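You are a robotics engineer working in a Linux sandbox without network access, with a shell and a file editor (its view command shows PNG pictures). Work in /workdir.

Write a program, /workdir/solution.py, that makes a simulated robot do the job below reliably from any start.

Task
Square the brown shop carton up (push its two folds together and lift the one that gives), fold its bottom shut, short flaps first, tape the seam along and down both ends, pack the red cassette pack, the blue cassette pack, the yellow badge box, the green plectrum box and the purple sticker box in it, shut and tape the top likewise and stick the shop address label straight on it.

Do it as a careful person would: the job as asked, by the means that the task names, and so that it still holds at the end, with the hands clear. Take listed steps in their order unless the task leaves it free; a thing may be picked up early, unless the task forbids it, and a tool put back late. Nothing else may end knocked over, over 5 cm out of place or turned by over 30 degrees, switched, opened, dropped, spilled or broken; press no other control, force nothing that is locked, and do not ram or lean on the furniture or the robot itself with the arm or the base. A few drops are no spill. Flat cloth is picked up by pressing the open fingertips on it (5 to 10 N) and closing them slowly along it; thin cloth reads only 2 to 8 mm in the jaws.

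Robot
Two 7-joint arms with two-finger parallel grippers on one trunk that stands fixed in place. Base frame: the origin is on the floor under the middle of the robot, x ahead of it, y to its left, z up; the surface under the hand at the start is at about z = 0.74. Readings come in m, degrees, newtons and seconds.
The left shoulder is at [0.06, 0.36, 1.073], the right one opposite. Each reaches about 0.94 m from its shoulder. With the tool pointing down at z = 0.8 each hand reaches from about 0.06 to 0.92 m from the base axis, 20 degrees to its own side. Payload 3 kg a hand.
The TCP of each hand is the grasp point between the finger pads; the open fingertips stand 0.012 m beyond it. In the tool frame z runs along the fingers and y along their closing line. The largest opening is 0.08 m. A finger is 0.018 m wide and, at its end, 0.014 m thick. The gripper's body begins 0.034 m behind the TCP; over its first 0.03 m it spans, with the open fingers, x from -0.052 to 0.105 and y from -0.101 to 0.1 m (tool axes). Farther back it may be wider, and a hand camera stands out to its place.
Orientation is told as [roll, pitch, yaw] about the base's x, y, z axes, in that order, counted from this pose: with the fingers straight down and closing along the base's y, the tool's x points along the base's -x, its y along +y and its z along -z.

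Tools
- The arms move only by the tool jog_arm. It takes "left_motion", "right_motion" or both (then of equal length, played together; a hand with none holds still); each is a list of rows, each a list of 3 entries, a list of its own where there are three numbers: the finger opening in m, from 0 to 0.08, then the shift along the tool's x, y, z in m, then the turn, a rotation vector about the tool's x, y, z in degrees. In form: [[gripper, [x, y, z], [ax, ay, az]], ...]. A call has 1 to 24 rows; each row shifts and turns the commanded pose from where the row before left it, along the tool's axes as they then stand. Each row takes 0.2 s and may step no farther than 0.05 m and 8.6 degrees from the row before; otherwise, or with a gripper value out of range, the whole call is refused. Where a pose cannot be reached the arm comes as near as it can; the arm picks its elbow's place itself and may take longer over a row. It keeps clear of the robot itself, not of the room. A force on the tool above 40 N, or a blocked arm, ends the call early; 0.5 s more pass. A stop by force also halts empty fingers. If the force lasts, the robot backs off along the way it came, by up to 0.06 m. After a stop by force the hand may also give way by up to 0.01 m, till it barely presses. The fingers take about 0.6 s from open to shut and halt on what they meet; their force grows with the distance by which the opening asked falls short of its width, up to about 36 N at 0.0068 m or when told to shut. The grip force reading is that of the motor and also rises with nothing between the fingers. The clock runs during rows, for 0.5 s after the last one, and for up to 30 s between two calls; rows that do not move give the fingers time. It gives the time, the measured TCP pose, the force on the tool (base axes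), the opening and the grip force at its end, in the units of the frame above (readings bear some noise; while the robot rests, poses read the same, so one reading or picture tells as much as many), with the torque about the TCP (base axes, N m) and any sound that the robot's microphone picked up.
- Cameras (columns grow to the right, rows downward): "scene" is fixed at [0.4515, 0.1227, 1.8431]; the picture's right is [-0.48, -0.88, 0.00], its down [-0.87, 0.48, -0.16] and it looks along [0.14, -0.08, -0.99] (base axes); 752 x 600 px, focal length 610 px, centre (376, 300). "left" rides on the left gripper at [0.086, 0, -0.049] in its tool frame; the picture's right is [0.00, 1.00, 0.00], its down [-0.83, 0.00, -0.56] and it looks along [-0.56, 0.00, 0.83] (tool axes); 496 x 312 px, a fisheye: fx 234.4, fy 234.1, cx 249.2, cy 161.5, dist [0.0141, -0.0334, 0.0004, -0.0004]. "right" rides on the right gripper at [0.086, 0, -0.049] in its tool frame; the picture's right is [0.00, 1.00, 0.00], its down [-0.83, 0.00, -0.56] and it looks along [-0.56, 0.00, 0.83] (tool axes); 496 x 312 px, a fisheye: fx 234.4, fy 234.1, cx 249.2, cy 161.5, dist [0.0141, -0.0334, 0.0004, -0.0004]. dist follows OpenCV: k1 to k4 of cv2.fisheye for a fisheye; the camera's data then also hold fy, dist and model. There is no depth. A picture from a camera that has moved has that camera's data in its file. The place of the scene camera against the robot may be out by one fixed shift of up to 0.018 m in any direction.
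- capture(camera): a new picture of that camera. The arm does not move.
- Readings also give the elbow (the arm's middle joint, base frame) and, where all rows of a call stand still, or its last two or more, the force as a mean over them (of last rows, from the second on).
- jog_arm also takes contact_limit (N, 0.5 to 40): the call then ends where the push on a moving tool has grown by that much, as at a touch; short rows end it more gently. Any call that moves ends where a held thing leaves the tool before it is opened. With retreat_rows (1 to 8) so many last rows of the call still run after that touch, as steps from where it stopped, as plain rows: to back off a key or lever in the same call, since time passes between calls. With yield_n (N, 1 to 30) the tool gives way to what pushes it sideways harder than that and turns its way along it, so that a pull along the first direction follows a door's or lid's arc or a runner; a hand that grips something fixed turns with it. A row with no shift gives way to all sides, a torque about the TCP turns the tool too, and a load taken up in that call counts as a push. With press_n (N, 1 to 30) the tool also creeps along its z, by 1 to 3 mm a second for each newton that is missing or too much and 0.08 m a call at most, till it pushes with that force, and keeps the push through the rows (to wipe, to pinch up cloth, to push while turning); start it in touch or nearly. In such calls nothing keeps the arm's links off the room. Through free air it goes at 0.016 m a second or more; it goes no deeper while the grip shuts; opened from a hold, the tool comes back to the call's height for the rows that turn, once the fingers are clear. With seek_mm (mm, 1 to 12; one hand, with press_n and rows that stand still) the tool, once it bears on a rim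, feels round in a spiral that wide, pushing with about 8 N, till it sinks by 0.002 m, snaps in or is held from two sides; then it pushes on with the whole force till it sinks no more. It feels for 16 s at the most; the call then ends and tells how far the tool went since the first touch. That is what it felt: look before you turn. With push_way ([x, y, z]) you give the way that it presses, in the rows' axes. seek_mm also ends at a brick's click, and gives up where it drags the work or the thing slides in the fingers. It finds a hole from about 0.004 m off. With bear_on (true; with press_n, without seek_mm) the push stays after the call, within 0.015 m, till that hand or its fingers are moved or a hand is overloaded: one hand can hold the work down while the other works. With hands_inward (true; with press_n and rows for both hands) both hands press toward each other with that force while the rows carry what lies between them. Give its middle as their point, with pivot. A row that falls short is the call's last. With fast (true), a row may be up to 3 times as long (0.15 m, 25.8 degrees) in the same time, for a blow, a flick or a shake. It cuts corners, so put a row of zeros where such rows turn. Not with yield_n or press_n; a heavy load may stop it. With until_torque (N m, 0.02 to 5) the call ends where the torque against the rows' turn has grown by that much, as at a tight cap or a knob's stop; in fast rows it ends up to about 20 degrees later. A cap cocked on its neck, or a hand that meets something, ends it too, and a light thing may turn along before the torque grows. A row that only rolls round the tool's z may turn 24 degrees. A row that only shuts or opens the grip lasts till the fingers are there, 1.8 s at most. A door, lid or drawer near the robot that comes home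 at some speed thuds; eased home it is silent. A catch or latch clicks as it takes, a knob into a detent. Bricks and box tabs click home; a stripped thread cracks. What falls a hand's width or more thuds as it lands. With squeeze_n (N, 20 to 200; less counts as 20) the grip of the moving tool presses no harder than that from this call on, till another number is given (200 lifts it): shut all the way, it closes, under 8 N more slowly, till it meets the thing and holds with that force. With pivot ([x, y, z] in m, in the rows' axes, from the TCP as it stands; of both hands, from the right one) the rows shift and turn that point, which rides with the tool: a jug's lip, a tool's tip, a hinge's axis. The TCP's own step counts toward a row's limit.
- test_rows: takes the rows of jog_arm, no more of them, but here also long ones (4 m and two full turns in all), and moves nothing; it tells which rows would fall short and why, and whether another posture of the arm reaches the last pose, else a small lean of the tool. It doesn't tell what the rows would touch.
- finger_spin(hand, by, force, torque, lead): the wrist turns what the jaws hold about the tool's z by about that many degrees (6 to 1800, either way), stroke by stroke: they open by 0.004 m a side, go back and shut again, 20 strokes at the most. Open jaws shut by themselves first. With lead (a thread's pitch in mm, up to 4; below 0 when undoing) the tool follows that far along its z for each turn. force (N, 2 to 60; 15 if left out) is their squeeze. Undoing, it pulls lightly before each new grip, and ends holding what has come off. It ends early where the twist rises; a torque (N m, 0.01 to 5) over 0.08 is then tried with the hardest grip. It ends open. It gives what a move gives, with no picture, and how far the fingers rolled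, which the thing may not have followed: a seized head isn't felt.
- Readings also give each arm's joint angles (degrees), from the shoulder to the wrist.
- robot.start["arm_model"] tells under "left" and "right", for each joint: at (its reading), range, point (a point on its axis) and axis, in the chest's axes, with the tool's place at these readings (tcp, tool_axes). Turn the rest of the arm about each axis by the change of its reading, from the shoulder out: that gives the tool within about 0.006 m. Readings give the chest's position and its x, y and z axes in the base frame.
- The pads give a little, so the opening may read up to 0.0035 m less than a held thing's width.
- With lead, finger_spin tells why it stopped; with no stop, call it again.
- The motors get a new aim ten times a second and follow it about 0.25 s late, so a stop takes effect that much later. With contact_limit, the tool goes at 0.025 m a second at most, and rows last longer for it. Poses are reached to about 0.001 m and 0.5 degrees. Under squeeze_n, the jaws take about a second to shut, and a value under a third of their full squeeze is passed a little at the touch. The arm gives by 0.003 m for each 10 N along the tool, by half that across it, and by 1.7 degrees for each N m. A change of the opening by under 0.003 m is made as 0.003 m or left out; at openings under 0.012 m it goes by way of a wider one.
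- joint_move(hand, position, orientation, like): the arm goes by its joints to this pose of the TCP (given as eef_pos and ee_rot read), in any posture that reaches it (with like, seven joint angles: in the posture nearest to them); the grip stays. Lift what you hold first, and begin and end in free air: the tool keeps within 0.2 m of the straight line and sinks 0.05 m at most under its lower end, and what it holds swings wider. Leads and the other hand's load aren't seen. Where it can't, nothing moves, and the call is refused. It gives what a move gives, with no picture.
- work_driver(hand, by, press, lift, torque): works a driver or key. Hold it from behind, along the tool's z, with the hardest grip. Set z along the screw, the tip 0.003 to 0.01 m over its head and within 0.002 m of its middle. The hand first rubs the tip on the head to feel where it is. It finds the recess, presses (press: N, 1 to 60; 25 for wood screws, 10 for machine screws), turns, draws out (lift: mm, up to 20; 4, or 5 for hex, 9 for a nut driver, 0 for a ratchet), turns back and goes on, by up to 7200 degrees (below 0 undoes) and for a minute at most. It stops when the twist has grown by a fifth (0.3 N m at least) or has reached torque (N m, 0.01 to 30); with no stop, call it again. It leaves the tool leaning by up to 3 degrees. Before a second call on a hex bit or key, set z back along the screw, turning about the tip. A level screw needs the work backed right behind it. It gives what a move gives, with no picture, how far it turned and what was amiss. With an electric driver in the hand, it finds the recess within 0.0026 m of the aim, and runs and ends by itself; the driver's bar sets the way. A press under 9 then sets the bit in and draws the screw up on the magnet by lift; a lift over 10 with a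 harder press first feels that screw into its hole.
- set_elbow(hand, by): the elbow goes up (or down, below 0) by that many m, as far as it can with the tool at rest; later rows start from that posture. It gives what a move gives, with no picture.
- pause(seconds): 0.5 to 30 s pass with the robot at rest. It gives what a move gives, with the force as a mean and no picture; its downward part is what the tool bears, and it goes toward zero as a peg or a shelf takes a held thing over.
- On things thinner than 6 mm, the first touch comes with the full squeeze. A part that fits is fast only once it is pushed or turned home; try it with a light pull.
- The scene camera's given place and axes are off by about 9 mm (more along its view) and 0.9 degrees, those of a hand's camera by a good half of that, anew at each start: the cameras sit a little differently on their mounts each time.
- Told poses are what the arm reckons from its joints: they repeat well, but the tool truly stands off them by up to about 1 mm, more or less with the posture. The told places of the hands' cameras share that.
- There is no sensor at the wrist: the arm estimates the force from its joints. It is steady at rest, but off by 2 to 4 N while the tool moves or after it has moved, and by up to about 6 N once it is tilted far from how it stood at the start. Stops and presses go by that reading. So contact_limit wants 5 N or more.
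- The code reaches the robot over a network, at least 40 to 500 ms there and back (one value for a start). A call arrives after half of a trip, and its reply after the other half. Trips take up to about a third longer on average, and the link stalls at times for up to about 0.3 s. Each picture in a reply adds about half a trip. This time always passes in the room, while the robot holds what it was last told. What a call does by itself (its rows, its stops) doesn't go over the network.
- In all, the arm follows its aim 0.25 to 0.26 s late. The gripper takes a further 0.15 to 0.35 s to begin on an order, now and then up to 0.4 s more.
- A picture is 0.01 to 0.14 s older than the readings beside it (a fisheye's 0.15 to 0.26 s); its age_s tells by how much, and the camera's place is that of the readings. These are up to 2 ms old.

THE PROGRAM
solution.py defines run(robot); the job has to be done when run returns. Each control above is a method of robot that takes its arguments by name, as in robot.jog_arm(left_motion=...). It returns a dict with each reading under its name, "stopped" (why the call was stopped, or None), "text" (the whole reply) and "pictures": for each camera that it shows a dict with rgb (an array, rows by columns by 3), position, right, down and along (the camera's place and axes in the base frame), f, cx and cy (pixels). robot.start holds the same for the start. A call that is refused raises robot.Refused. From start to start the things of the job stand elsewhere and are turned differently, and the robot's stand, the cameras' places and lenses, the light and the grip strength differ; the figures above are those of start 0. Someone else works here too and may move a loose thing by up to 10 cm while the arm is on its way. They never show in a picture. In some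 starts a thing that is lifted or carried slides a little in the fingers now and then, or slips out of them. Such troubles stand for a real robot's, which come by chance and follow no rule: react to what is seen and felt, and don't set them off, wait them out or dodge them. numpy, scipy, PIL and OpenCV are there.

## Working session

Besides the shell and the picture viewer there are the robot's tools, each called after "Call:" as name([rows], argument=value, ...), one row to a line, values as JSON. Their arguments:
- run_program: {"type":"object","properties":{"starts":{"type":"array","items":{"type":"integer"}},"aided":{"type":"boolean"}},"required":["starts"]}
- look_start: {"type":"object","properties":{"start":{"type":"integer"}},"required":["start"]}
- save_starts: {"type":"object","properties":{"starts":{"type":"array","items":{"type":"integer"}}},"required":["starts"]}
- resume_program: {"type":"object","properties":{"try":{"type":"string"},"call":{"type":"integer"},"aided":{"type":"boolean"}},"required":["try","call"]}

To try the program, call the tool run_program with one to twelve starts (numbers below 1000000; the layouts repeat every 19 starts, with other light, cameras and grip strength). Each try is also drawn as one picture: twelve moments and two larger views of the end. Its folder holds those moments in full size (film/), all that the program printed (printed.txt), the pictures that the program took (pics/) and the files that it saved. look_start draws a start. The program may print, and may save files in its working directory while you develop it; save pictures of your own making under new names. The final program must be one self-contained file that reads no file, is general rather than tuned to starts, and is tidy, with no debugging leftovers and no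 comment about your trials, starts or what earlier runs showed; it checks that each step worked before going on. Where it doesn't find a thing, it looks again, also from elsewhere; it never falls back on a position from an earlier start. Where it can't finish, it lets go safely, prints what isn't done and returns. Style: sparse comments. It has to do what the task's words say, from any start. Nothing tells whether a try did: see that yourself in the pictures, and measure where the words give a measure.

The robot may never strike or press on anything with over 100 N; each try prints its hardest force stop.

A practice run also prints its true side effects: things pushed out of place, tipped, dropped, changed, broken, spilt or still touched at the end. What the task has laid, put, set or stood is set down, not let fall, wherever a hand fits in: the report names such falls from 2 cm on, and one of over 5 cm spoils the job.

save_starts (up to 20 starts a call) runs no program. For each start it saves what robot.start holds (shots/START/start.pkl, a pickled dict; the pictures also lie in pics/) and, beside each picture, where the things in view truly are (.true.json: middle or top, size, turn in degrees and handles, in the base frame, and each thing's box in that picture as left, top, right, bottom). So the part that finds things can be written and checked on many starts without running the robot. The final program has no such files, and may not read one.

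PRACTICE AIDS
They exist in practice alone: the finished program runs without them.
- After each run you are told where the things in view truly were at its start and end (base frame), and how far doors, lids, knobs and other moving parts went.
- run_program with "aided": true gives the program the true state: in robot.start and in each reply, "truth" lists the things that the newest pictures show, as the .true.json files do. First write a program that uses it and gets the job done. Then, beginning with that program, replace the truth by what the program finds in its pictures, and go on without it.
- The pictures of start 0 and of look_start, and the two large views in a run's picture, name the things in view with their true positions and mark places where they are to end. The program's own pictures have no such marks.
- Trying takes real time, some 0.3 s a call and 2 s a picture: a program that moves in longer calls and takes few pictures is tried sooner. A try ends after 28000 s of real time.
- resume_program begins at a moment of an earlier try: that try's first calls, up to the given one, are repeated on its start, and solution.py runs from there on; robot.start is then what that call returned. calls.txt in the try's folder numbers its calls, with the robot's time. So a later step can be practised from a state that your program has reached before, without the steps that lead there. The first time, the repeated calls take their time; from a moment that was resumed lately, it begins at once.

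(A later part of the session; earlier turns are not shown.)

```bash
cd /workdir; cat build.py dev.py x_survey.py logs.sh tsee.py /tmp/m.py; cat ex.py
```

```text
"""python3 build.py            -> final solution.py
   python3 build.py dev FILE   -> solution.py = all sources + dev.py + FILE"""
import sys,glob,re
src=''
for f in sorted(glob.glob('/workdir/src/[a-z]_*.py')):
    src+=re.sub(r'^from [a-z]_\w+ import \*\n','\n\n',open(f).read())
if len(sys.argv)>1:
    src+='\n'+open('/workdir/dev.py').read()+'\n'+(open(sys.argv[2]).read() if len(sys.argv)>2 else '')
compile(src,'solution.py','exec'); open('/workdir/solution.py','w').write(src); print(src.count('\n'),'lines')
import pickle, traceback, time as _time, os, sys
np.set_printoptions(linewidth=220,suppress=True,precision=3)
def say(*a):
    with open('log.txt','a') as f: print(*a,file=f)
class Spy:
    """counts calls, keeps truth and pictures"""
    def __init__(s,robot):
        s._r=robot; s.start=robot.start; s.Refused=robot.Refused; s.n=0; s.T={}; s.seen=set(); s.t=0; s.note(robot.start); s.last=robot.start; s.pics=[]
    def note(s,r):
        s.seen=set(); s.t=r.get('time',s.t)
        for t in r.get('truth',[]):
            n=t['name'].replace('brown shop carton ','').replace('brown shop ',''); s.T[n]=t; s.seen.add(n)
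    def __getattr__(s,name):
        if name.startswith('_'): raise AttributeError(name)
        def f(**k):
            try: r=getattr(s._r,name)(**k)
            except s.Refused as e: say('   REFUSED',name,str(e)[:200]); raise
            s.n+=1; s.note(r); s.last=r
            if r.get('stopped'): say('   STOP',s.n,r['stopped'][:120])
            return r
        return f
SPY=None
def tv(n,k='centre'): return np.array(SPY.T[n][k],float)
def err(th,n,per=180,off=vec(0,0,0),dy=0):
    if not th or n not in SPY.T: return f'{n}:-'
    t=SPY.T[n]; d=(th.foot+turn(Z,th.pose[2])@off-tv(n))*1000
    return f"{n.split()[0]}:{d[0]:.0f},{d[1]:.0f},{wrap(th.pose[2]-t.get('yaw',0)-dy,per):.0f}"+('' if n in SPY.seen else '?')
def dumpjob(job,name):
    r=job.rig.robot; job.rig.robot=None
    try: pickle.dump(dict(job=job.__dict__,n=SPY.n+getattr(SPY,'n0',0),T=SPY.T),open(f'{name}.pkl','wb'))
    finally: job.rig.robot=r
_pic=Rig.picture
def _picture(self,hand):
    p=_pic(self,hand); k={a:(np.array(b) if a=='rgb' else b) for a,b in p[0].items()}
    pickle.dump(dict(pic=k,hand=hand,body=p[2],mount=p[1].mount,grey=p[1].grey,T={n:SPY.T[n] for n in SPY.seen}),open(f'p{SPY.n:04d}.pkl','wb')); return p
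Rig.picture=_picture
def run(robot):
    global SPY
    SPY=Spy(robot); w=World(SPY)
    try: w.survey()
    except Exception: say(traceback.format_exc()[-600:])
    say('edge',round(w.edge,3),'wall',round(w.wall,3),'calls',SPY.n,err(w.gun,'red tape gun',360,vec(-.036,-.009,0)),err(w.label,'shop address label',360,dy=90),*[err(w.items.get(c),ITEMS[c][0]) for c in ITEMS],[c for c in w.items if abs(w.items[c].size-ITEMS[c][1]).max()>1e-6])
    pickle.dump(dict(edge=w.edge,wall=w.wall,carton=w.carton and w.carton.pose,gun=w.gun and w.gun.pose,label=w.label and w.label.pose,items={c:t.pose for c,t in w.items.items()},bare=w.bare,T=SPY.T,start={k:v for k,v in robot.start.items() if k not in('pictures','truth')}),open('world.pkl','wb'))
n=$(ls -d runs/* | tail -1 | cut -c6-8); for d in runs/${n}_*; do echo "== $d $(date +%H:%M)"; cut -c1-${2:-220} $d/log.txt | tail -${1:-40}; done
import sys,pickle,time,glob; sys.path.insert(0,'/workdir/src')
import importlib,os
_m=importlib.import_module(os.path.basename(sorted(glob.glob('/workdir/src/[a-z]_*.py'))[-1])[:-3]); globals().update({k:v for k,v in _m.__dict__.items() if not k.startswith('__')})
np.set_printoptions(linewidth=200,suppress=True,precision=3)
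class _U(pickle.Unpickler):
    def find_class(s,m,n): return globals()[n] if 'run_path' in m or m=='__main__' else super().find_class(m,n)
def unp(f): return _U(open(f,'rb')).load()
def pic(f,edge=0.25):
    d=unp(f); L=Lens(d['pic']); L.mount=d['mount']; L.grey=d['grey']; v=View(d['pic'],L,d['body'],edge); v.T=d['T']; v.hand=d['hand']; return v
def pics(run,ns=None,edge=0.25):
    d=glob.glob(f'/workdir/runs/{run}*')[0]
    return [pic(f,edge) for f in (sorted(glob.glob(d+'/p0*.pkl')) if ns is None else [f'{d}/p{n:04d}.pkl' for n in ns])]
def draw(v,items=(),s=1,gain=110):
    im=np.clip(v.rgb*gain,0,255); im[~v.clear]*=0.6; im=cv2.resize(im.astype(np.uint8),None,fx=s,fy=s,interpolation=cv2.INTER_CUBIC)
    for boxes,col in items:
        for P,c in ((v.outline(boxes)[2],(0,255,255)),(v.trace(boxes,col,3)[2],(255,0,255))):
            for p in P: cv2.circle(im,tuple(np.round((p+0.5)*s-0.5).astype(int).tolist()),0 if c[0]==0 or s<2 else 1,c,-1)
    return im
def save(im,cols=2,f='/workdir/v/a.png'):
    if isinstance(im,list):
        im=im+[im[0]*0]*(-len(im)%cols); im=np.vstack([np.hstack(im[i:i+cols]) for i in range(0,len(im),cols)])
    cv2.imwrite(f,np.ascontiguousarray(im[...,::-1]))
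import sys; sys.path.insert(0,'/workdir')
from tsee import *
O=unp('/workdir/layouts.pkl')
for k,e in {9:.42,12:.32,14:.27,15:.222,17:.32}.items(): O[k]['edge']=e
O[2]['gun']=Thing(GUN_RED,vec(.78,-.42,25)); O[15]['gun']=O[7]['gun']
for k in O:
    if O[k]['wall']==.55: O[k]['wall']=max(.56,max(t.pose[1] for t in O[k]['items'].values())+.2)
pickle.dump(O,open('/workdir/layouts2.pkl','wb'))
class Rb:
    Refused=Exception
    def __init__(s,st): s.start=st
S=330; W=int(1.5*S); H=int(0.85*S); M=np.full((H*5,W*4,3),255,np.uint8)
for k,L in O.items():
    t0=time.time(); j=Folder(Rb(pickle.load(open(f'/workdir/shots/{k}/start.pkl','rb')))); j.__dict__.update(L)
    j.bare=(GRID[...,0]>j.edge)&(GRID[...,1]<j.wall-.12)&(GRID[...,0]<.8)
    o=vec(k%4*W,k//4*H); px=lambda P:(o+np.column_stack([(0.75-P[:,1])*S,(1.05-P[:,0])*S])).astype(np.int32)
    def dr(B,col,f=1):
        for b in B: cv2.polylines(M,[cv2.convexHull(px(corners(b[None])))],True,col,f)
    j.plan(); way,room=j.drag_way(); fx=j.standing_things(); s=f"{k} {j.place} slide {j.slide} clear {gap(j.keep_free,fx):.3f} drag {gap(room,fx):.3f}"
    dr(j.keep_free,(200,200,200)); dr(room,(255,220,170)); dr(fx,(0,0,0),2); dr(sheet(j.carton),(160,90,30),2); cv2.line(M,*px(np.array([[j.edge,.7],[j.edge,-.7]])).tolist(),(0,0,0)); cv2.putText(M,str(k),px(np.array([[.98,.73]]))[0].tolist(),0,.6,(0,0,0),2)
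    C=dict(red=(255,0,0),blue=(0,0,255),yellow=(220,200,0),green=(0,160,0),purple=(160,0,160)); work=j.keep_free; j.keep_free=np.concatenate([work,room])
    for c,t in list(j.items.items()):
        dr(t.boxes(),C[c],1)
        if gap(t.boxes(),j.keep_free)<.006:
            g=next(j.grasps(c,t),None)
            if not g: s+=f' NOGRASP {c}'; continue
            j.held=c,g,None
            try: j.items[c]=j.parking_spot(); s+=f' park {c[0]}{g.hand[0]}'
            except Setback: s+=f' NOSPOT {c}'
    for c,t in j.items.items(): dr(t.boxes(),C[c],3)
    j.carton=Carton(np.r_[j.place,90,[90]*4,-66,-66,-57,-57],0,True); s+=' |'
    for c in ITEMS:
        g=next(j.grasps(c,j.items[c]),None); s+=f' {c[0]}:'+(f'{g.hand[0]}{"" if g.fits_carton else "*"}' if g else 'NONE'); j.items.pop(c)
    print(s,round(time.time()-t0))
save(M)
from bot import *
I=np.interp
def carton(b):
    """centre and axes (u: left->right wall, n: front->back wall, w: bottom->top) from truth"""
    if not {'left wall','right wall'}<=b.seen: b.cap('scene')
    T=b.T; P=lambda n:A(*T[n]['centre'])
    c=(P('left wall')+P('right wall'))/2; u=unit(P('right wall')-P('left wall'))
    w=-unit(T['left wall']['axis']); w=unit(w-u*(w@u)); return c,u,np.cross(u,w),w
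def flaps(b,end='bottom'):
    return ' '.join(f"{k[0].upper()}{b.T.get(k+' '+end+' flap',{'now':-99})['now']:.0f}{'' if k+' '+end+' flap' in b.seen else '?'}" for k in ('left','right','front','back'))
TIP=np.array([[x,y,0.012] for x in (-0.009,0.009) for y in (-0.012,0.012)])
def touch(P,R,into):
    """TCP pose that puts the foremost corner of the shut fingers at P"""
    k=np.argmax(TIP@R.T@into); return P-R@TIP[k],R
def pinch(u,P,gap,al=25,side=0.15):
    v=np.cross(Z,u); o={}; a=np.radians(al)
    for h,out in (('left',-u),('right',u)):
        R=frame(-(np.cos(a)*out+np.sin(a)*Z-side*v),x=Z)
        o[h]=touch(P+out*(0.113+gap),R,-out)+(0.0,)
    return o
def both(b,seq,**kw): return b.go(**{h:[s[h] for s in seq] for h in HANDS},**kw)
def side_hand(out,al,e=None,ro=0):
    """pointing inward along -out, al below level, camera up, the finger on side e raised by roll ro"""
    a=np.radians(al); R=frame(-(np.cos(a)*out+np.sin(a)*Z),x=Z)
    if ro: R=turn(np.cross(e,R[:,0])*1.0,ro)@R
    return R
def finger(R,w,f):
    """tip corners, from the TCP, of the finger on side f"""
    s=np.sign(R[:,1]@f)
    return np.array([R@A(x,s*(w/2+y),0.012) for x in (-0.009,0.009) for y in (0,0.0135)])
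ROL=A(-0.1755,-0.0335,0.003)
def gun_pose(P,u,phi):
    """right TCP pose with the roller's centre at P, travel along -u, handle leaning phi to the leading side"""
    a=np.radians(phi); R=frame(np.cross(Z,u),x=Z*np.cos(a)-u*np.sin(a)); return P-R@ROL,R@turn(Y,-18)
def grab_gun(b):
    t=b.T['red tape gun']; a=np.radians(t['yaw']); s=A(np.cos(a),np.sin(a),0); l=np.cross(Z,s); c=A(*t['centre']); c[2]=0.74
    G=c-0.034*s-0.017*l+0.029*Z; R=frame(-Z,x=-s)@turn(Y,-18)
    b.go(right=[(G+0.1*Z,R,0.04),(G,R)]); b.go(right=(G,R,0.0),tail=8,squeeze_n=200); b.log('grip',['right'],False)
    b.go(right=(G+0.25*Z,R),step=0.02); return G,R
def flat(b,z=0.869):
    c,u,n,w=carton(b); u[2]=0; u=unit(u); c[2]=z; return c,u,np.cross(Z,u)
def flat(b,z=0.869):
    t=b.T['carton']; a=np.radians(t['yaw']); u=A(np.cos(a),np.sin(a),0); v=np.cross(Z,u); c=A(*t['centre'])
    k=b.T['back wall']; s=np.sign((A(*k['centre'])-c)@v)
    c=(c+A(*k['centre']))/2 if 'back wall' in b.seen else c+0.0815*s*v
    c[2]=z; return c,u,v
def at(c,u,h,long,ang,side,up=0,gap=0,d=0.018):
    v=np.cross(Z,u); s=1 if h=='right' else -1
    out=s*v if long else s*u; hinge=c+(0.08*out+0.048*Z+s*0.025*u if long else 0.11*out+0.044*Z)
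    a=np.radians(ang); e=Z*np.cos(a)+out*np.sin(a); nn=side*(out*np.cos(a)-Z*np.sin(a))
    R=frame(-Z-s*u*0.25-(0.25*out if long else 0.4*out*(side>0)),x=s*u)
    k=R@A(*(np.sign(R.T@-nn)[:2]*((0,0.0145) if long else (0.009,0))),0.012)
    P=hinge+(0.08*e+d*R[:,2] if R[:,2]@nn>0 else (0.08-d)*e)+0.0015*nn
    if side>0: gap+=I(ang,[35,80],[0,0.014])
    return P-k+up*Z+gap*side*out,R,0.0
LIKE={'left':[-10,-12,22,152,95,60,46],'right':[10,-12,-22,152,70,60,46]}
def shut(b,c,u,st,a0=0):
    v=np.cross(Z,u); e=-v
    def strad(h,phi,w=0.08,ro=None,lift=0.0,back=0.0):
        ro=ro or I(phi,[30,92],[18,36]); out=u if h=='right' else -u; a=np.radians(phi); R=side_hand(out,15,e,ro); nn=out*np.cos(a)+Z*np.sin(a)
        r=I(phi,[0,90],[0.04,0.022])
        P=c+0.11*out+0.044*Z+r*(Z*np.cos(a)-out*np.sin(a))+(0.003+lift-0.004*np.sin(a)**4)*nn
        K=finger(R,w,-e); k=K[np.argmin(K@nn)]; p=P-k
        p=p+e*(0.026-(p+K.mean(0)-c)@e)
        return p+back*out,R,w
    two=lambda *a,**k:{h:strad(h,*a,**k) for h in HANDS}
    for h in HANDS: p,R,g=strad(h,a0,lift=0.05); b.jm(h,p+0.12*Z,R,like=LIKE[h])
    both(b,[two(a0,lift=0.05),two(a0,lift=0.004)]); st('ready'); say(b.r['left_joint angles'],b.r['right_joint angles'])
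    for a0,a1 in [(a0,20),(20,45),(45,92)]:
        both(b,[two(x) for x in np.linspace(a0,a1,7)],step=0.006,tail=2); st(f'at{a1}')
    for ro,w in [(42,0.066),(48,0.054),(54,0.043),(58,0.033),(60,0.024),(60,0.016)]:
        both(b,[two(92,w,ro)],deg=3,tail=2); st(f'w{w:.3f}')
    def leave(h):
        b.go(**{h:[strad(h,92,x,60) for x in (0.022,0.028,0.034)]},tail=2)
        b.go(**{h:strad(h,92,0.034,60,lift=0.008)},step=0.005)
        b.go(**{h:strad(h,92,0.034,60,lift=0.008,back=0.07)},step=0.01); st('out')
    leave('left')
    R=frame(-Z+0.3*u,x=-u)
    def hold(be,up=0.0,out=0.0,r=0.066,at=-0.02):
        a=np.radians(be); nn=v*np.cos(a)+Z*np.sin(a)
        P=c+at*u+0.08*v+0.048*Z+r*(Z*np.cos(a)-v*np.sin(a))+(0.003+out)*nn
        w=min(0.08,2*((P-c)@v))
        return P-R@A(0.009,0,0.012)-v*w/2+up*Z,R,w
    b.go(left=(b.cmd['left'][0]+0.12*Z-0.03*u,None))
    b.jm('left',hold(0,0.1,0.01)[0]-0.08*u,R,like=[7,14,32,114,-9,55,-46])
    b.go(left=[hold(0,0.05,0.02),hold(0,0,0.02)],step=0.02); st('behind')
    b.go(left=[hold(x) for x in np.linspace(0,60,13)],step=0.006,tail=2); st(f'far')
    leave('right')
    b.go(left=[hold(x) for x in np.linspace(60,94,8)],step=0.006,tail=2); st(f'both')
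    p,R=b.cmd['left']
    b.go(left=[(p+0.02*Z,R,0.04),(p+0.04*Z,R,0.07),(p+0.1*Z,R,0.08)],step=0.005); st('free')
def rehold(b,c,u,st):
    v=np.cross(Z,u); R=frame(-Z+0.5*u,x=-u)
    def hold(be,up=0.0,r=0.066):
        a=np.radians(be); nn=v*np.cos(a)+Z*np.sin(a)
        P=c-0.075*u+0.08*v+0.048*Z+r*(Z*np.cos(a)-v*np.sin(a))+0.003*nn
        w=min(0.08,2*((P-c)@v))
        return P-R@A(0.009,0,0.012)-v*w/2+up*Z,R,w
    b.go(left=[hold(38,0.05),hold(38)])
    b.go(left=[hold(x) for x in np.linspace(45,92,8)]+[hold(92,-0.004)],step=0.006,tail=2); st('shut')
def tape(b,c,u,st):
    v=np.cross(Z,u); G=lambda s,h,phi:gun_pose(c+s*u+h*Z,u,phi); ph=8
    b.jm('right',*G(0.14,0.12,ph),like=[20,-42,3,164,-146,37,-34]); say(b.r['right_joint angles'])
    b.go(right=[G(0.14,0.0,ph)],step=0.02); say(b.r['right_joint angles'])
    b.go(right=[G(0.120,0.0,ph),G(0.120,0.051,ph)]+[G(0.113+r*np.cos(a),0.051+r*np.sin(a),ph) for a,r in zip(np.radians([30,60,90]),[0.008,0.009,0.009])]+[G(0.045,0.060,ph)],step=0.008,tail=2); st('top')
    p,R=b.cmd['left']; RV=frame(-Z,x=-u); park=c-0.36*u+0.36*Z+0.1*v
    b.go(left=[(p+0.03*Z,R),(p+0.1*Z-0.2*u,RV),(park,RV,0.07)],step=0.03); st('left away')
    b.go(right=[G(s,0.060,ph) for s,ph in [(0.0,25),(-0.05,45),(-0.1,55)]],step=0.01,deg=3,tail=2); st('along')
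    top=c+0.063*Z+0.06*u
    b.go(left=[(top+0.28*Z+0.03*v,RV),(top+0.008*Z,RV)]); b.go(left=(top-0.008*Z,RV),step=0.004,tail=2); st('hold')
    b.go(right=[G(-0.113+r*np.cos(a),0.051+r*np.sin(a),ph) for a,r,ph in zip(np.radians([90,120,150,180]),[0.009,0.012,0.013,0.012],[58,62,66,70])]+[G(-0.120,0.042,70)],step=0.004,tail=2); st('corner')
    b.go(right=G(-0.120,-0.005,70),step=0.008,tail=2); st('down'); say(b.r['right_joint angles'])
    for ph in [55,48,42,38,34]:
        b.go(right=G(-0.121,-0.005,ph),step=0.005,deg=3,tail=2); st(f'ph{ph}')
        if 'snap' in b.r['text']: break
    b.go(right=G(-0.16,0.01,50),step=0.01); st('off')
    b.go(left=[(top+0.28*Z+0.03*v,RV),(park,RV)])
    b.go(right=[G(-0.16,0.12,45),G(0.1,0.12,20)]); st('back')
def roll(c,u,k,phi,f=5.5,least=0.004,gap=0):
    """gun pose at way mark k: <0 up the first wall (m), 0..1 first corner, 1..2 top, 2..3 far corner, >3 down the far wall (m)"""
    a=np.radians(I(k,[0,1,2,3],[0,90,90,180])); n=u*np.cos(a)+Z*np.sin(a)
    P=c+I(k,[1,2],[0.1095,-0.1095])*u+(0.0475+min(k,0,3-k))*Z+(0.015+gap)*n
    p,R=gun_pose(P,u,phi); e=unit(P-p); C=np.outer(e,e)/2500+(np.eye(3)-np.outer(e,e))/450
    f=max(f,least/(n@C@n))
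    return gun_pose(P-C@(f*n-Z),u,phi)
def tape2(b,c,u,st):
    v=np.cross(Z,u); G=lambda s,h,phi:gun_pose(c+s*u+h*Z,u,phi); ph=8; K=lambda *a,**k:roll(c,u,*a,**k)
    b.jm('right',*G(0.14,0.12,ph),like=[20,-42,3,164,-146,37,-34])
    b.go(right=[G(0.14,0.0,ph)],step=0.02)
    b.go(right=[K(-0.048,ph)],step=0.006,tail=2); st('touch')
    b.go(right=[K(0,ph)],step=0.004); st('wall')
    b.go(right=[K(k,ph,least=0) for k in np.linspace(0,1,9)[1:]]+[K(1.05,ph)],step=0.004); st('corner')
    b.go(right=[K(1.3,ph)],step=0.006,tail=2); st('top')
    p,R=b.cmd['left']; RV=frame(-Z,x=-u); park=c-0.36*u+0.36*Z+0.1*v
    b.go(left=[(p+0.03*Z,R),(p+0.1*Z-0.2*u,RV),(park,RV,0.07)],step=0.03); st('left away')
    b.go(right=[K(k,I(k,[1.3,1.95],[8,55])) for k in np.linspace(1.3,1.95,24)],step=0.01,tail=2); st('along')
    top=c+0.063*Z+0.06*u
    b.go(left=[(top+0.28*Z+0.03*v,RV),(top+0.008*Z,RV)]); b.go(left=(top-0.008*Z,RV),step=0.004,tail=2); st('hold')
    b.go(right=[K(2,57),K(2.1,58,f=2,least=0)]+[K(k,I(k,[2,3],[57,70]),f=0,least=-1,gap=0.002) for k in (2.3,2.5,2.75,3)]+[K(3.008,70,f=0,least=-1,gap=0.002)],step=0.004,tail=1); st('round')
    b.go(right=K(3.008,70,f=6.5),step=0.003,tail=1); st('in')
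    for k in (3.014,3.02,3.03,3.04,3.052): b.go(right=K(k,70,f=6.5),step=0.004,tail=1); st(f'down{k}')
    for ph in [55,48,42,38,34]:
        b.go(right=G(-0.121,-0.005,ph),step=0.005,deg=3,tail=2); st(f'ph{ph}')
        if 'snap' in b.r['text']: break
    b.go(right=G(-0.16,0.01,50),step=0.01); st('off')
    b.go(left=[(top+0.28*Z+0.03*v,RV),(park,RV)])
    b.go(right=[G(-0.16,0.12,45),G(0.1,0.12,20)]); st('back')
def ends(b,c,u):
    v=np.cross(Z,u); o=[]
    for h,s,lk in (('right',1,[25,-1,-1,131,0,50,-66]),('left',-1,[7,14,32,114,-9,55,-46])):
        b.jm(h,c+0.2*s*u+0.14*Z,frame(-Z-0.15*s*u,x=s*u),like=lk); k=b.cap(h)
        a=ortho(k,c+0.113*s*u-0.09*v+0.06*Z,v,-Z,0.18,0.12,0.0004); a3=ortho(k,c-0.09*v+0.05*Z,v,s*u,0.18,0.12,0.0004)
        o.append(np.vstack([a3,np.clip(cv2.GaussianBlur(a,(0,0),1.5)*3.,0,255).astype(np.uint8)]))
        b.go(**{h:(c+0.3*s*u+0.25*Z,None)})
    save('/workdir/v/a.png',np.hstack(o))
from kin import Arm
def glide(b,h,p,R,like,n=None):
    """straight in joint space, in short joint moves"""
    ar=Arm(b.robot.start if 'arm_model' in b.robot.start else pickle.load(open('/workdir/shots/17/start.pkl','rb')),h)
    q0=np.radians(b.r[h+'_joint angles']); q1,e=ar.ik(p,R,np.radians(like),n=60,push=0.3); n=n or int(np.abs(q1-q0).max()/0.8)+1
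    for k in range(1,n):
        q=q0+(q1-q0)*k/n; t,M=ar.fk(q)[:2]; say('  via',t.round(3),M[:,2].round(2),np.degrees(q).round()); b.jm(h,t,M,like=np.degrees(q)); say('     got',b.r[h+'_joint angles'])
    b.jm(h,p,R,like=np.degrees(q1))
```

View /workdir/v/a.png

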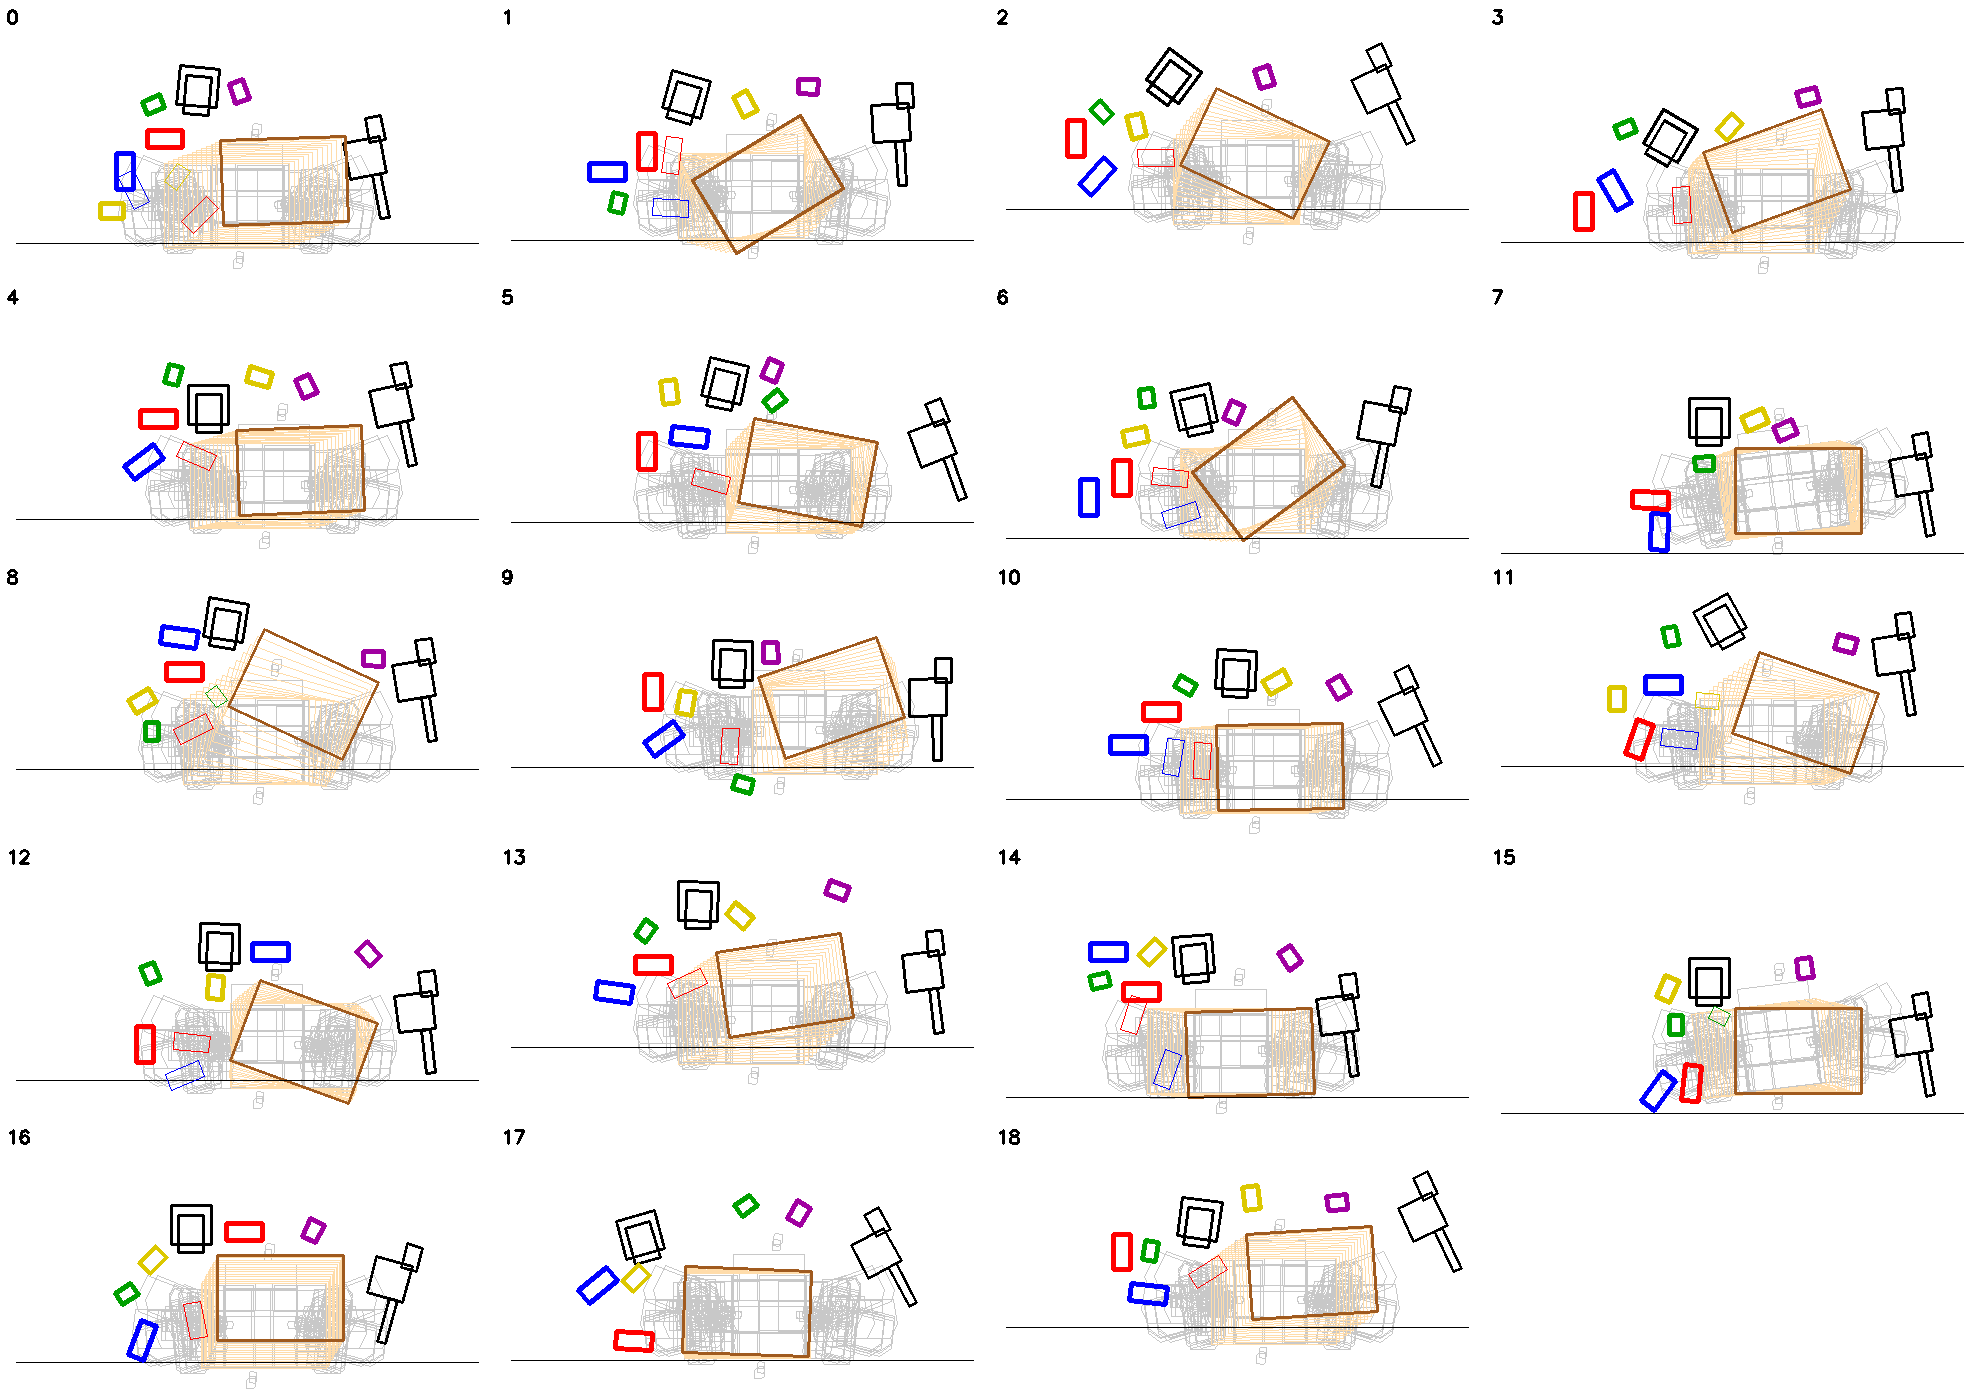

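```bash
cd /workdir; ls runs | tail -8; cat runs/077_start17/solution.py | tail -60
```

```text
078_start23
078_start24
078_start25
078_start26
078_start27
078_start28
079_start27
079_start29
import sys; sys.path.insert(0,'/workdir')
from ex import *
def pose(P,f,al,sg=1):
    a=np.radians(al); z=np.cos(a)*f-np.sin(a)*Z; R=frame(z,x=sg*np.cross(Z,f)); return P,R
def run(robot):
    b=Bot(robot); b.g={'left':0.0,'right':0.0}
    c=A(0.467,-0.076,0.790); u=-Y; v=X; pics=[np.zeros((312,496,3),np.uint8)]
    def st(t,h='right'):
        pics.append(b.cap(h)['rgb']); b.log(t,parts=False); t=b.T.get('shop address label'); say('   ',t and {k:t[k] for k in t if k!='name'},'shop address label' in b.seen)
    f=-u; M=c+0.0505*Z+0.038*v; E=M+0.057*f
    try:
        glide(b,'right',*pose(A(0.52,0.05,1.08),unit(X+Y),90),like=[40,30,0,110,0,50,-110]); glide(b,'right',*pose(E-0.061*f+0.17*Z,f,45),like=[57,20,-39,137,87,53,-52]); say(b.r['right_joint angles']); b.pause(1); st('over')
        b.go(right=pose(E-0.061*f+0.095*Z,f,45),step=0.015,tail=2); st('near')
        b.go(right=pose(E-0.061*f+0.086*Z,f,45),step=0.004,tail=2); st('touch')
        b.go(right=[pose(E-x*f+z*Z,f,45) for x,z in ((0.070,0.072),(0.082,0.055))],step=0.004,tail=1); st('half')
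        b.go(right=[pose(E-x*f+z*Z,f,45) for x,z in ((0.092,0.04),(0.099,0.026))],step=0.004,tail=1); st('laid')
        R=frame(-Z-0.7*f,x=f); T=lambda s,h,w=0:touch(M+s*f+h*Z+w*v,R,-Z)
        b.jm('left',*T(0.06,0.12),like=[7,14,32,114,-9,55,-46]); b.go(left=T(0.035,0.008)+(0.0,)); b.go(left=T(0.035,-0.002),step=0.003,tail=2); st('pressed')
        p,Rr=b.cmd['right']
        b.go(right=(p,Rr,0.008),tail=4); st('open')
        b.go(right=(p-0.015*f+0.006*Z,Rr),step=0.003,tail=1); st('out1')
        b.go(right=(p-0.05*f+0.03*Z,Rr),step=0.005,tail=1); st('out2')
        b.go(right=(p-0.15*f+0.15*Z,Rr))
        b.go(left=T(0.035,0.05)); st('lifted','left')
        for s in (0.0,-0.02,-0.045):
            b.go(left=[T(s+0.01,0.04),T(s,0.008)]); b.go(left=T(s,-0.002),step=0.003,tail=2); b.log('press',['left'],False); b.go(left=T(s,0.04))
        b.go(left=T(0.1,0.12)); st('done','left')
    finally:
        pics+=[pics[-1]*0]*(-len(pics)%3); save('/workdir/v/a.png',np.vstack([np.hstack(pics[i:i+3]) for i in range(0,len(pics),3)]))
```

```bash
cd /workdir; for n in 058 060 064 074; do echo "=== $n"; tail -n +2 runs/${n}_start17/solution.py | cut -c1-260; done
```

```text
=== 058
from ex import *
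def run(robot):
    b=Bot(robot); b.g={'left':0.0,'right':0.0}
    def J(): say('   ',b.r['left_joint angles'],b.r['right_joint angles'])
    c=A(0.465,-0.081,0.790); a=np.radians(-84); u=A(np.cos(a),np.sin(a),0); v=np.cross(Z,u)
    def st(t): b.log(t,parts=False); say('   ',flaps(b,'top'),b.T['carton']['centre'],b.T['carton']['yaw'])
    def at(h,long,ang,side,up=0,gap=0,d=0.02):
        s=1 if h=='right' else -1
        out=-s*v if long else s*u; hinge=c+(0.08*out+0.048*Z+s*0.035*u if long else 0.11*out+0.044*Z)
        a=np.radians(ang); e=Z*np.cos(a)+out*np.sin(a); nn=side*(out*np.cos(a)-Z*np.sin(a))
        R=frame(-Z-s*u*0.25-(0.15*out if long else 0.3*out*(side>0)),x=s*u)
        if R[:,2]@nn>0:
            p,_=touch(hinge+0.08*e+(gap+0.0015)*nn,R,-nn); p=p+d*R[:,2]
        else: p,_=touch(hinge+(0.08-d)*e+(gap+0.0015)*nn,R,-nn)
        return p+up*Z,R,0.0
    L=lambda *a,**k:{h:at(h,True,*a,**k) for h in HANDS}
    both(b,[L(0,-1,0.06,0.008)]); J(); both(b,[L(0,-1,0,0.008)]); st('in'); J()
    for a0,a1 in [(0,20),(20,45),(45,90),(90,110)]:
        both(b,[L(x,-1) for x in np.linspace(a0,a1,6)],step=0.01,tail=2); st(f'a{a1}')
    both(b,[L(x,-1) for x in np.linspace(110,45,8)]+[L(45,-1,0.15)],step=0.015); b.cap('scene'); st('rel')
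    b.go(left=(A(0.45,0.3,1.05),rot(0,20,0),0.08),right=(A(0.45,-0.35,1.05),rot(0,20,0))); b.cap('scene'); b.cap('left'); st('end')
    say([ (n,t) for n,t in b.T.items() if 'pack' in n or 'box' in n])
=== 060
from ex import *
IT={'green plectrum box':((0.79,-0.01),125,(0.056,0.04,0.026)),'purple sticker box':((0.768,-0.171),-30,(0.06,0.044,0.03))}
def run(robot):
    b=Bot(robot); b.g={'left':0.08,'right':0.0}; say(list(robot.start.keys()))
    c=A(0.4675,-0.079,0.790); cy=-90.3; a=np.radians(cy); u=A(np.cos(a),np.sin(a),0); v=np.cross(Z,u)
    def st(t): b.log(t,parts=False); say('   ',flaps(b,'top'),b.T['carton']['centre'],b.T['carton']['yaw'])
    def J(): say('   ',b.r['left_joint angles'],b.r['right_joint angles'])
    b.cap('scene')
    yaw={'left':0,'right':0}
    def glide(h,p,y,g):
        p0=b.cmd[h][0]; n=int(abs(y-yaw[h])/60)+1
        b.go(**{h:[(p0+(p-p0)*i/n,rot(0,0,yaw[h]+(y-yaw[h])*i/n),g) for i in range(1,n+1)]},step=0.045,deg=8.5); yaw[h]=y
    r=robot.test_rows(right_motion=[[0.05,[-0.5,0.3,0.1],[0,0,-90]]]); say({k:v for k,v in r.items() if k not in ('pictures','truth')})
    for n,h,dep,off,uu,vv,zz,ro,pi,far in [('green plectrum box','right',0.014,0.016,0,0.017,0.806,0,0,0),('purple sticker box','right',0.013,0.018,0,-0.017,0.792,0,5,1)]:
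        xy,iy,sz=IT[n]; y=iy%180-(180 if h=='left' else 0); R=rot(0,0,y)
        G=A(*xy,0.74+sz[2]-dep+0.012)+off*R[:,0]
        if n[0]=='g': R=turn(A(0.43,-0.9,0),8)@R
        glide(h,A(G[0]-0.05,G[1]-0.02,0.95),y,min(0.08,sz[1]+0.025)); b.go(**{h:[(G-0.1*R[:,2],R),(G,R)]}); b.go(**{h:(G,R,0.0)},tail=6,squeeze_n=20); b.log('grip '+n,[h],False); J()
        b.go(**{h:[(G-0.1*R[:,2],R),(A(G[0]-0.06,G[1]-0.02,1.0),rot(0,0,y))]},tail=2); b.log('up',[h],False)
        y=cy+90+(0 if not far else (-180 if h=='left' else 180)); P=c+uu*u+vv*v; P[2]=zz
        glide(h,A(*P[:2],1.0),y,0.0); R=rot(0,0,y); R=turn(v,-ro)@turn(R[:,1],pi)@R; say(R[:,2].round(2),R[:,0].round(2))
        b.go(**{h:[(P+0.12*Z,R),(P+0.04*Z,R)]}); b.go(**{h:(P,R)},step=0.01,tail=2); st('down')
        b.go(**{h:(P,R,sz[1]+0.006)},tail=4); st('open')
        b.go(**{h:[(P-0.04*R[:,2],R),(A(*P[:2],1.0),rot(0,0,y))]}); st('out'); say(b.T[n])
    glide('right',A(0.45,-0.3,1.05),90,0.0)
    b.go(left=(A(0.4,-0.05,1.0),rot(0,20,0))); save('/workdir/v/a.png',b.cap('left')['rgb']); st('end')
    glide('left',A(0.47,0.1,1.05),-90,0.0)
    def at(h,long,ang,side,up=0,gap=0,d=0.02):
        s=1 if h=='right' else -1
        out=-s*v if long else s*u; hinge=c+(0.08*out+0.048*Z+s*0.03*u if long else 0.11*out+0.044*Z)
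        a=np.radians(ang); e=Z*np.cos(a)+out*np.sin(a); nn=side*(out*np.cos(a)-Z*np.sin(a))
        R=frame(-Z-s*u*0.25-(0.25*out if long else 0.3*out*(side>0)),x=s*u)
        if R[:,2]@nn>0:
            p,_=touch(hinge+0.08*e+(gap+0.0015)*nn,R,-nn); p=p+d*R[:,2]
        else: p,_=touch(hinge+(0.08-d)*e+(gap+0.0015)*nn,R,-nn)
        return p+up*Z,R,0.0
    for long,a0 in ((True,66),(False,75)):
        L=lambda *a,**k:{h:at(h,long,*a,**k) for h in HANDS}
        both(b,[L(a0,1,0.1,0.008)]); J(); both(b,[L(a0,1,0,0.004)]); st('out')
        for a0,a1 in [(a0,30),(30,0),(0,-20),(-20,5),(5,-35),(-35,5),(5,-45),(-45,10)]:
            both(b,[L(x,1) for x in np.linspace(a0,a1,6)],step=0.01,tail=2); st(f'a{a1}')
        both(b,[L(10,1,0.1,0.005)]); st('rel')
=== 064
from ex import *
def run(robot):
    b=Bot(robot); b.g={'left':0.0,'right':0.0}
    c=A(0.4675,-0.079,0.790); cy=-90.3; a=np.radians(cy); u=A(np.cos(a),np.sin(a),0); v=np.cross(Z,u)
    def st(t): b.log(t,parts=False); say('   ',flaps(b,'top'),b.T['carton']['centre'],b.T['carton']['yaw'])
    b.cap('scene')
    for long,a0,a1 in ((True,80,-13),(False,88,-2)):
        L=lambda *a,**k:{h:at(c,u,h,long,*a,**k) for h in HANDS}
        both(b,[L(a0,1,0.13),L(a0,1)])
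        both(b,[L(x,1) for x in np.linspace(a0,a1,16)],step=0.01,tail=2); st(f'a{a1}')
        both(b,[L(x,1) for x in (10,20,30)]+[L(30,1,0.13,0.005)]); st('rel')
    b.cap('scene'); c,u,v=flat(b,0.790)
    shut(b,c,u,st,-25)
    b.go(right=(b.cmd['right'][0]+0.1*u+0.15*Z,None,0.08))
    b.jm('right',A(0.42,-0.4,1.0),rot(0,20,0),like=[25,-1,-1,131,0,50,24]); b.cap('right'); b.cap('scene')
    c,u,v=flat(b,0.790); rehold(b,c,u,st)
    G,R=grab_gun(b); b.cap('scene'); c,u,v=flat(b,0.790)
    tape(b,c,u,st)
    b.jm('right',G+0.25*Z,R,like=[25,-1,-1,131,0,50,24])
    b.go(right=[(G+0.02*Z,R)]); b.go(right=[(G-0.002*Z,R)],step=0.004,tail=2)
    b.go(right=(G,R,0.04),tail=4); b.go(right=(G+0.2*Z,R)); save('/workdir/v/a.png',b.cap('scene')['rgb'])
=== 074
from ex import *
def pose(P,f,al,sg=1):
    a=np.radians(al); z=np.cos(a)*f-np.sin(a)*Z; R=frame(z,x=sg*np.cross(Z,f)); return P-0.012*z,R
def run(robot):
    b=Bot(robot); b.g={'left':0.07,'right':0.08}
    c=A(0.467,-0.076,0.790); u=-Y; v=X; pics=[]
    def st(t):
        pics.append(b.cap('right')['rgb']); b.log(t,['right'],False); t=b.T.get('shop address label'); say('   ',t and {k:t[k] for k in t if k!='name'},'shop address label' in b.seen)
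    b.jm('left',A(0.25,0.36,1.1),rot(0,0,0),like=[0,-20,0,150,0,50,42])
    L=A(0.677,0.302,0.815); f=A(np.cos(np.radians(16)),np.sin(np.radians(16)),0); P=L-0.041*f
    p,R=pose(P,f,38)
    try:
        b.jm('right',p-0.06*R[:,2]+0.1*Z,R,like=[40,69,18,58,-92,34,-173])
        b.go(right=(p-0.04*R[:,2],R,0.03),tail=2); st('before')
        b.go(right=(p,R),step=0.008,tail=2); st('in')
        b.go(right=(p,R,0.0),tail=5,squeeze_n=20); st('shut')
        b.go(right=(p+0.01*Z,R),step=0.004,tail=1); st('up1')
        b.go(right=(p+0.03*Z,R),step=0.004,tail=1); st('up3')
        b.go(right=(p+0.06*Z,R),step=0.004,tail=1); st('up6')
        b.go(right=(p+0.10*Z-0.01*f,R),step=0.005,tail=1); st('up10')
        b.go(right=(p+0.15*Z-0.05*f,R),step=0.01,tail=3); st('up15')
    finally:
        pics+=[pics[-1]*0]*(-len(pics)%3); save('/workdir/v/a.png',np.vstack([np.hstack(pics[i:i+3]) for i in range(0,len(pics),3)]))
```

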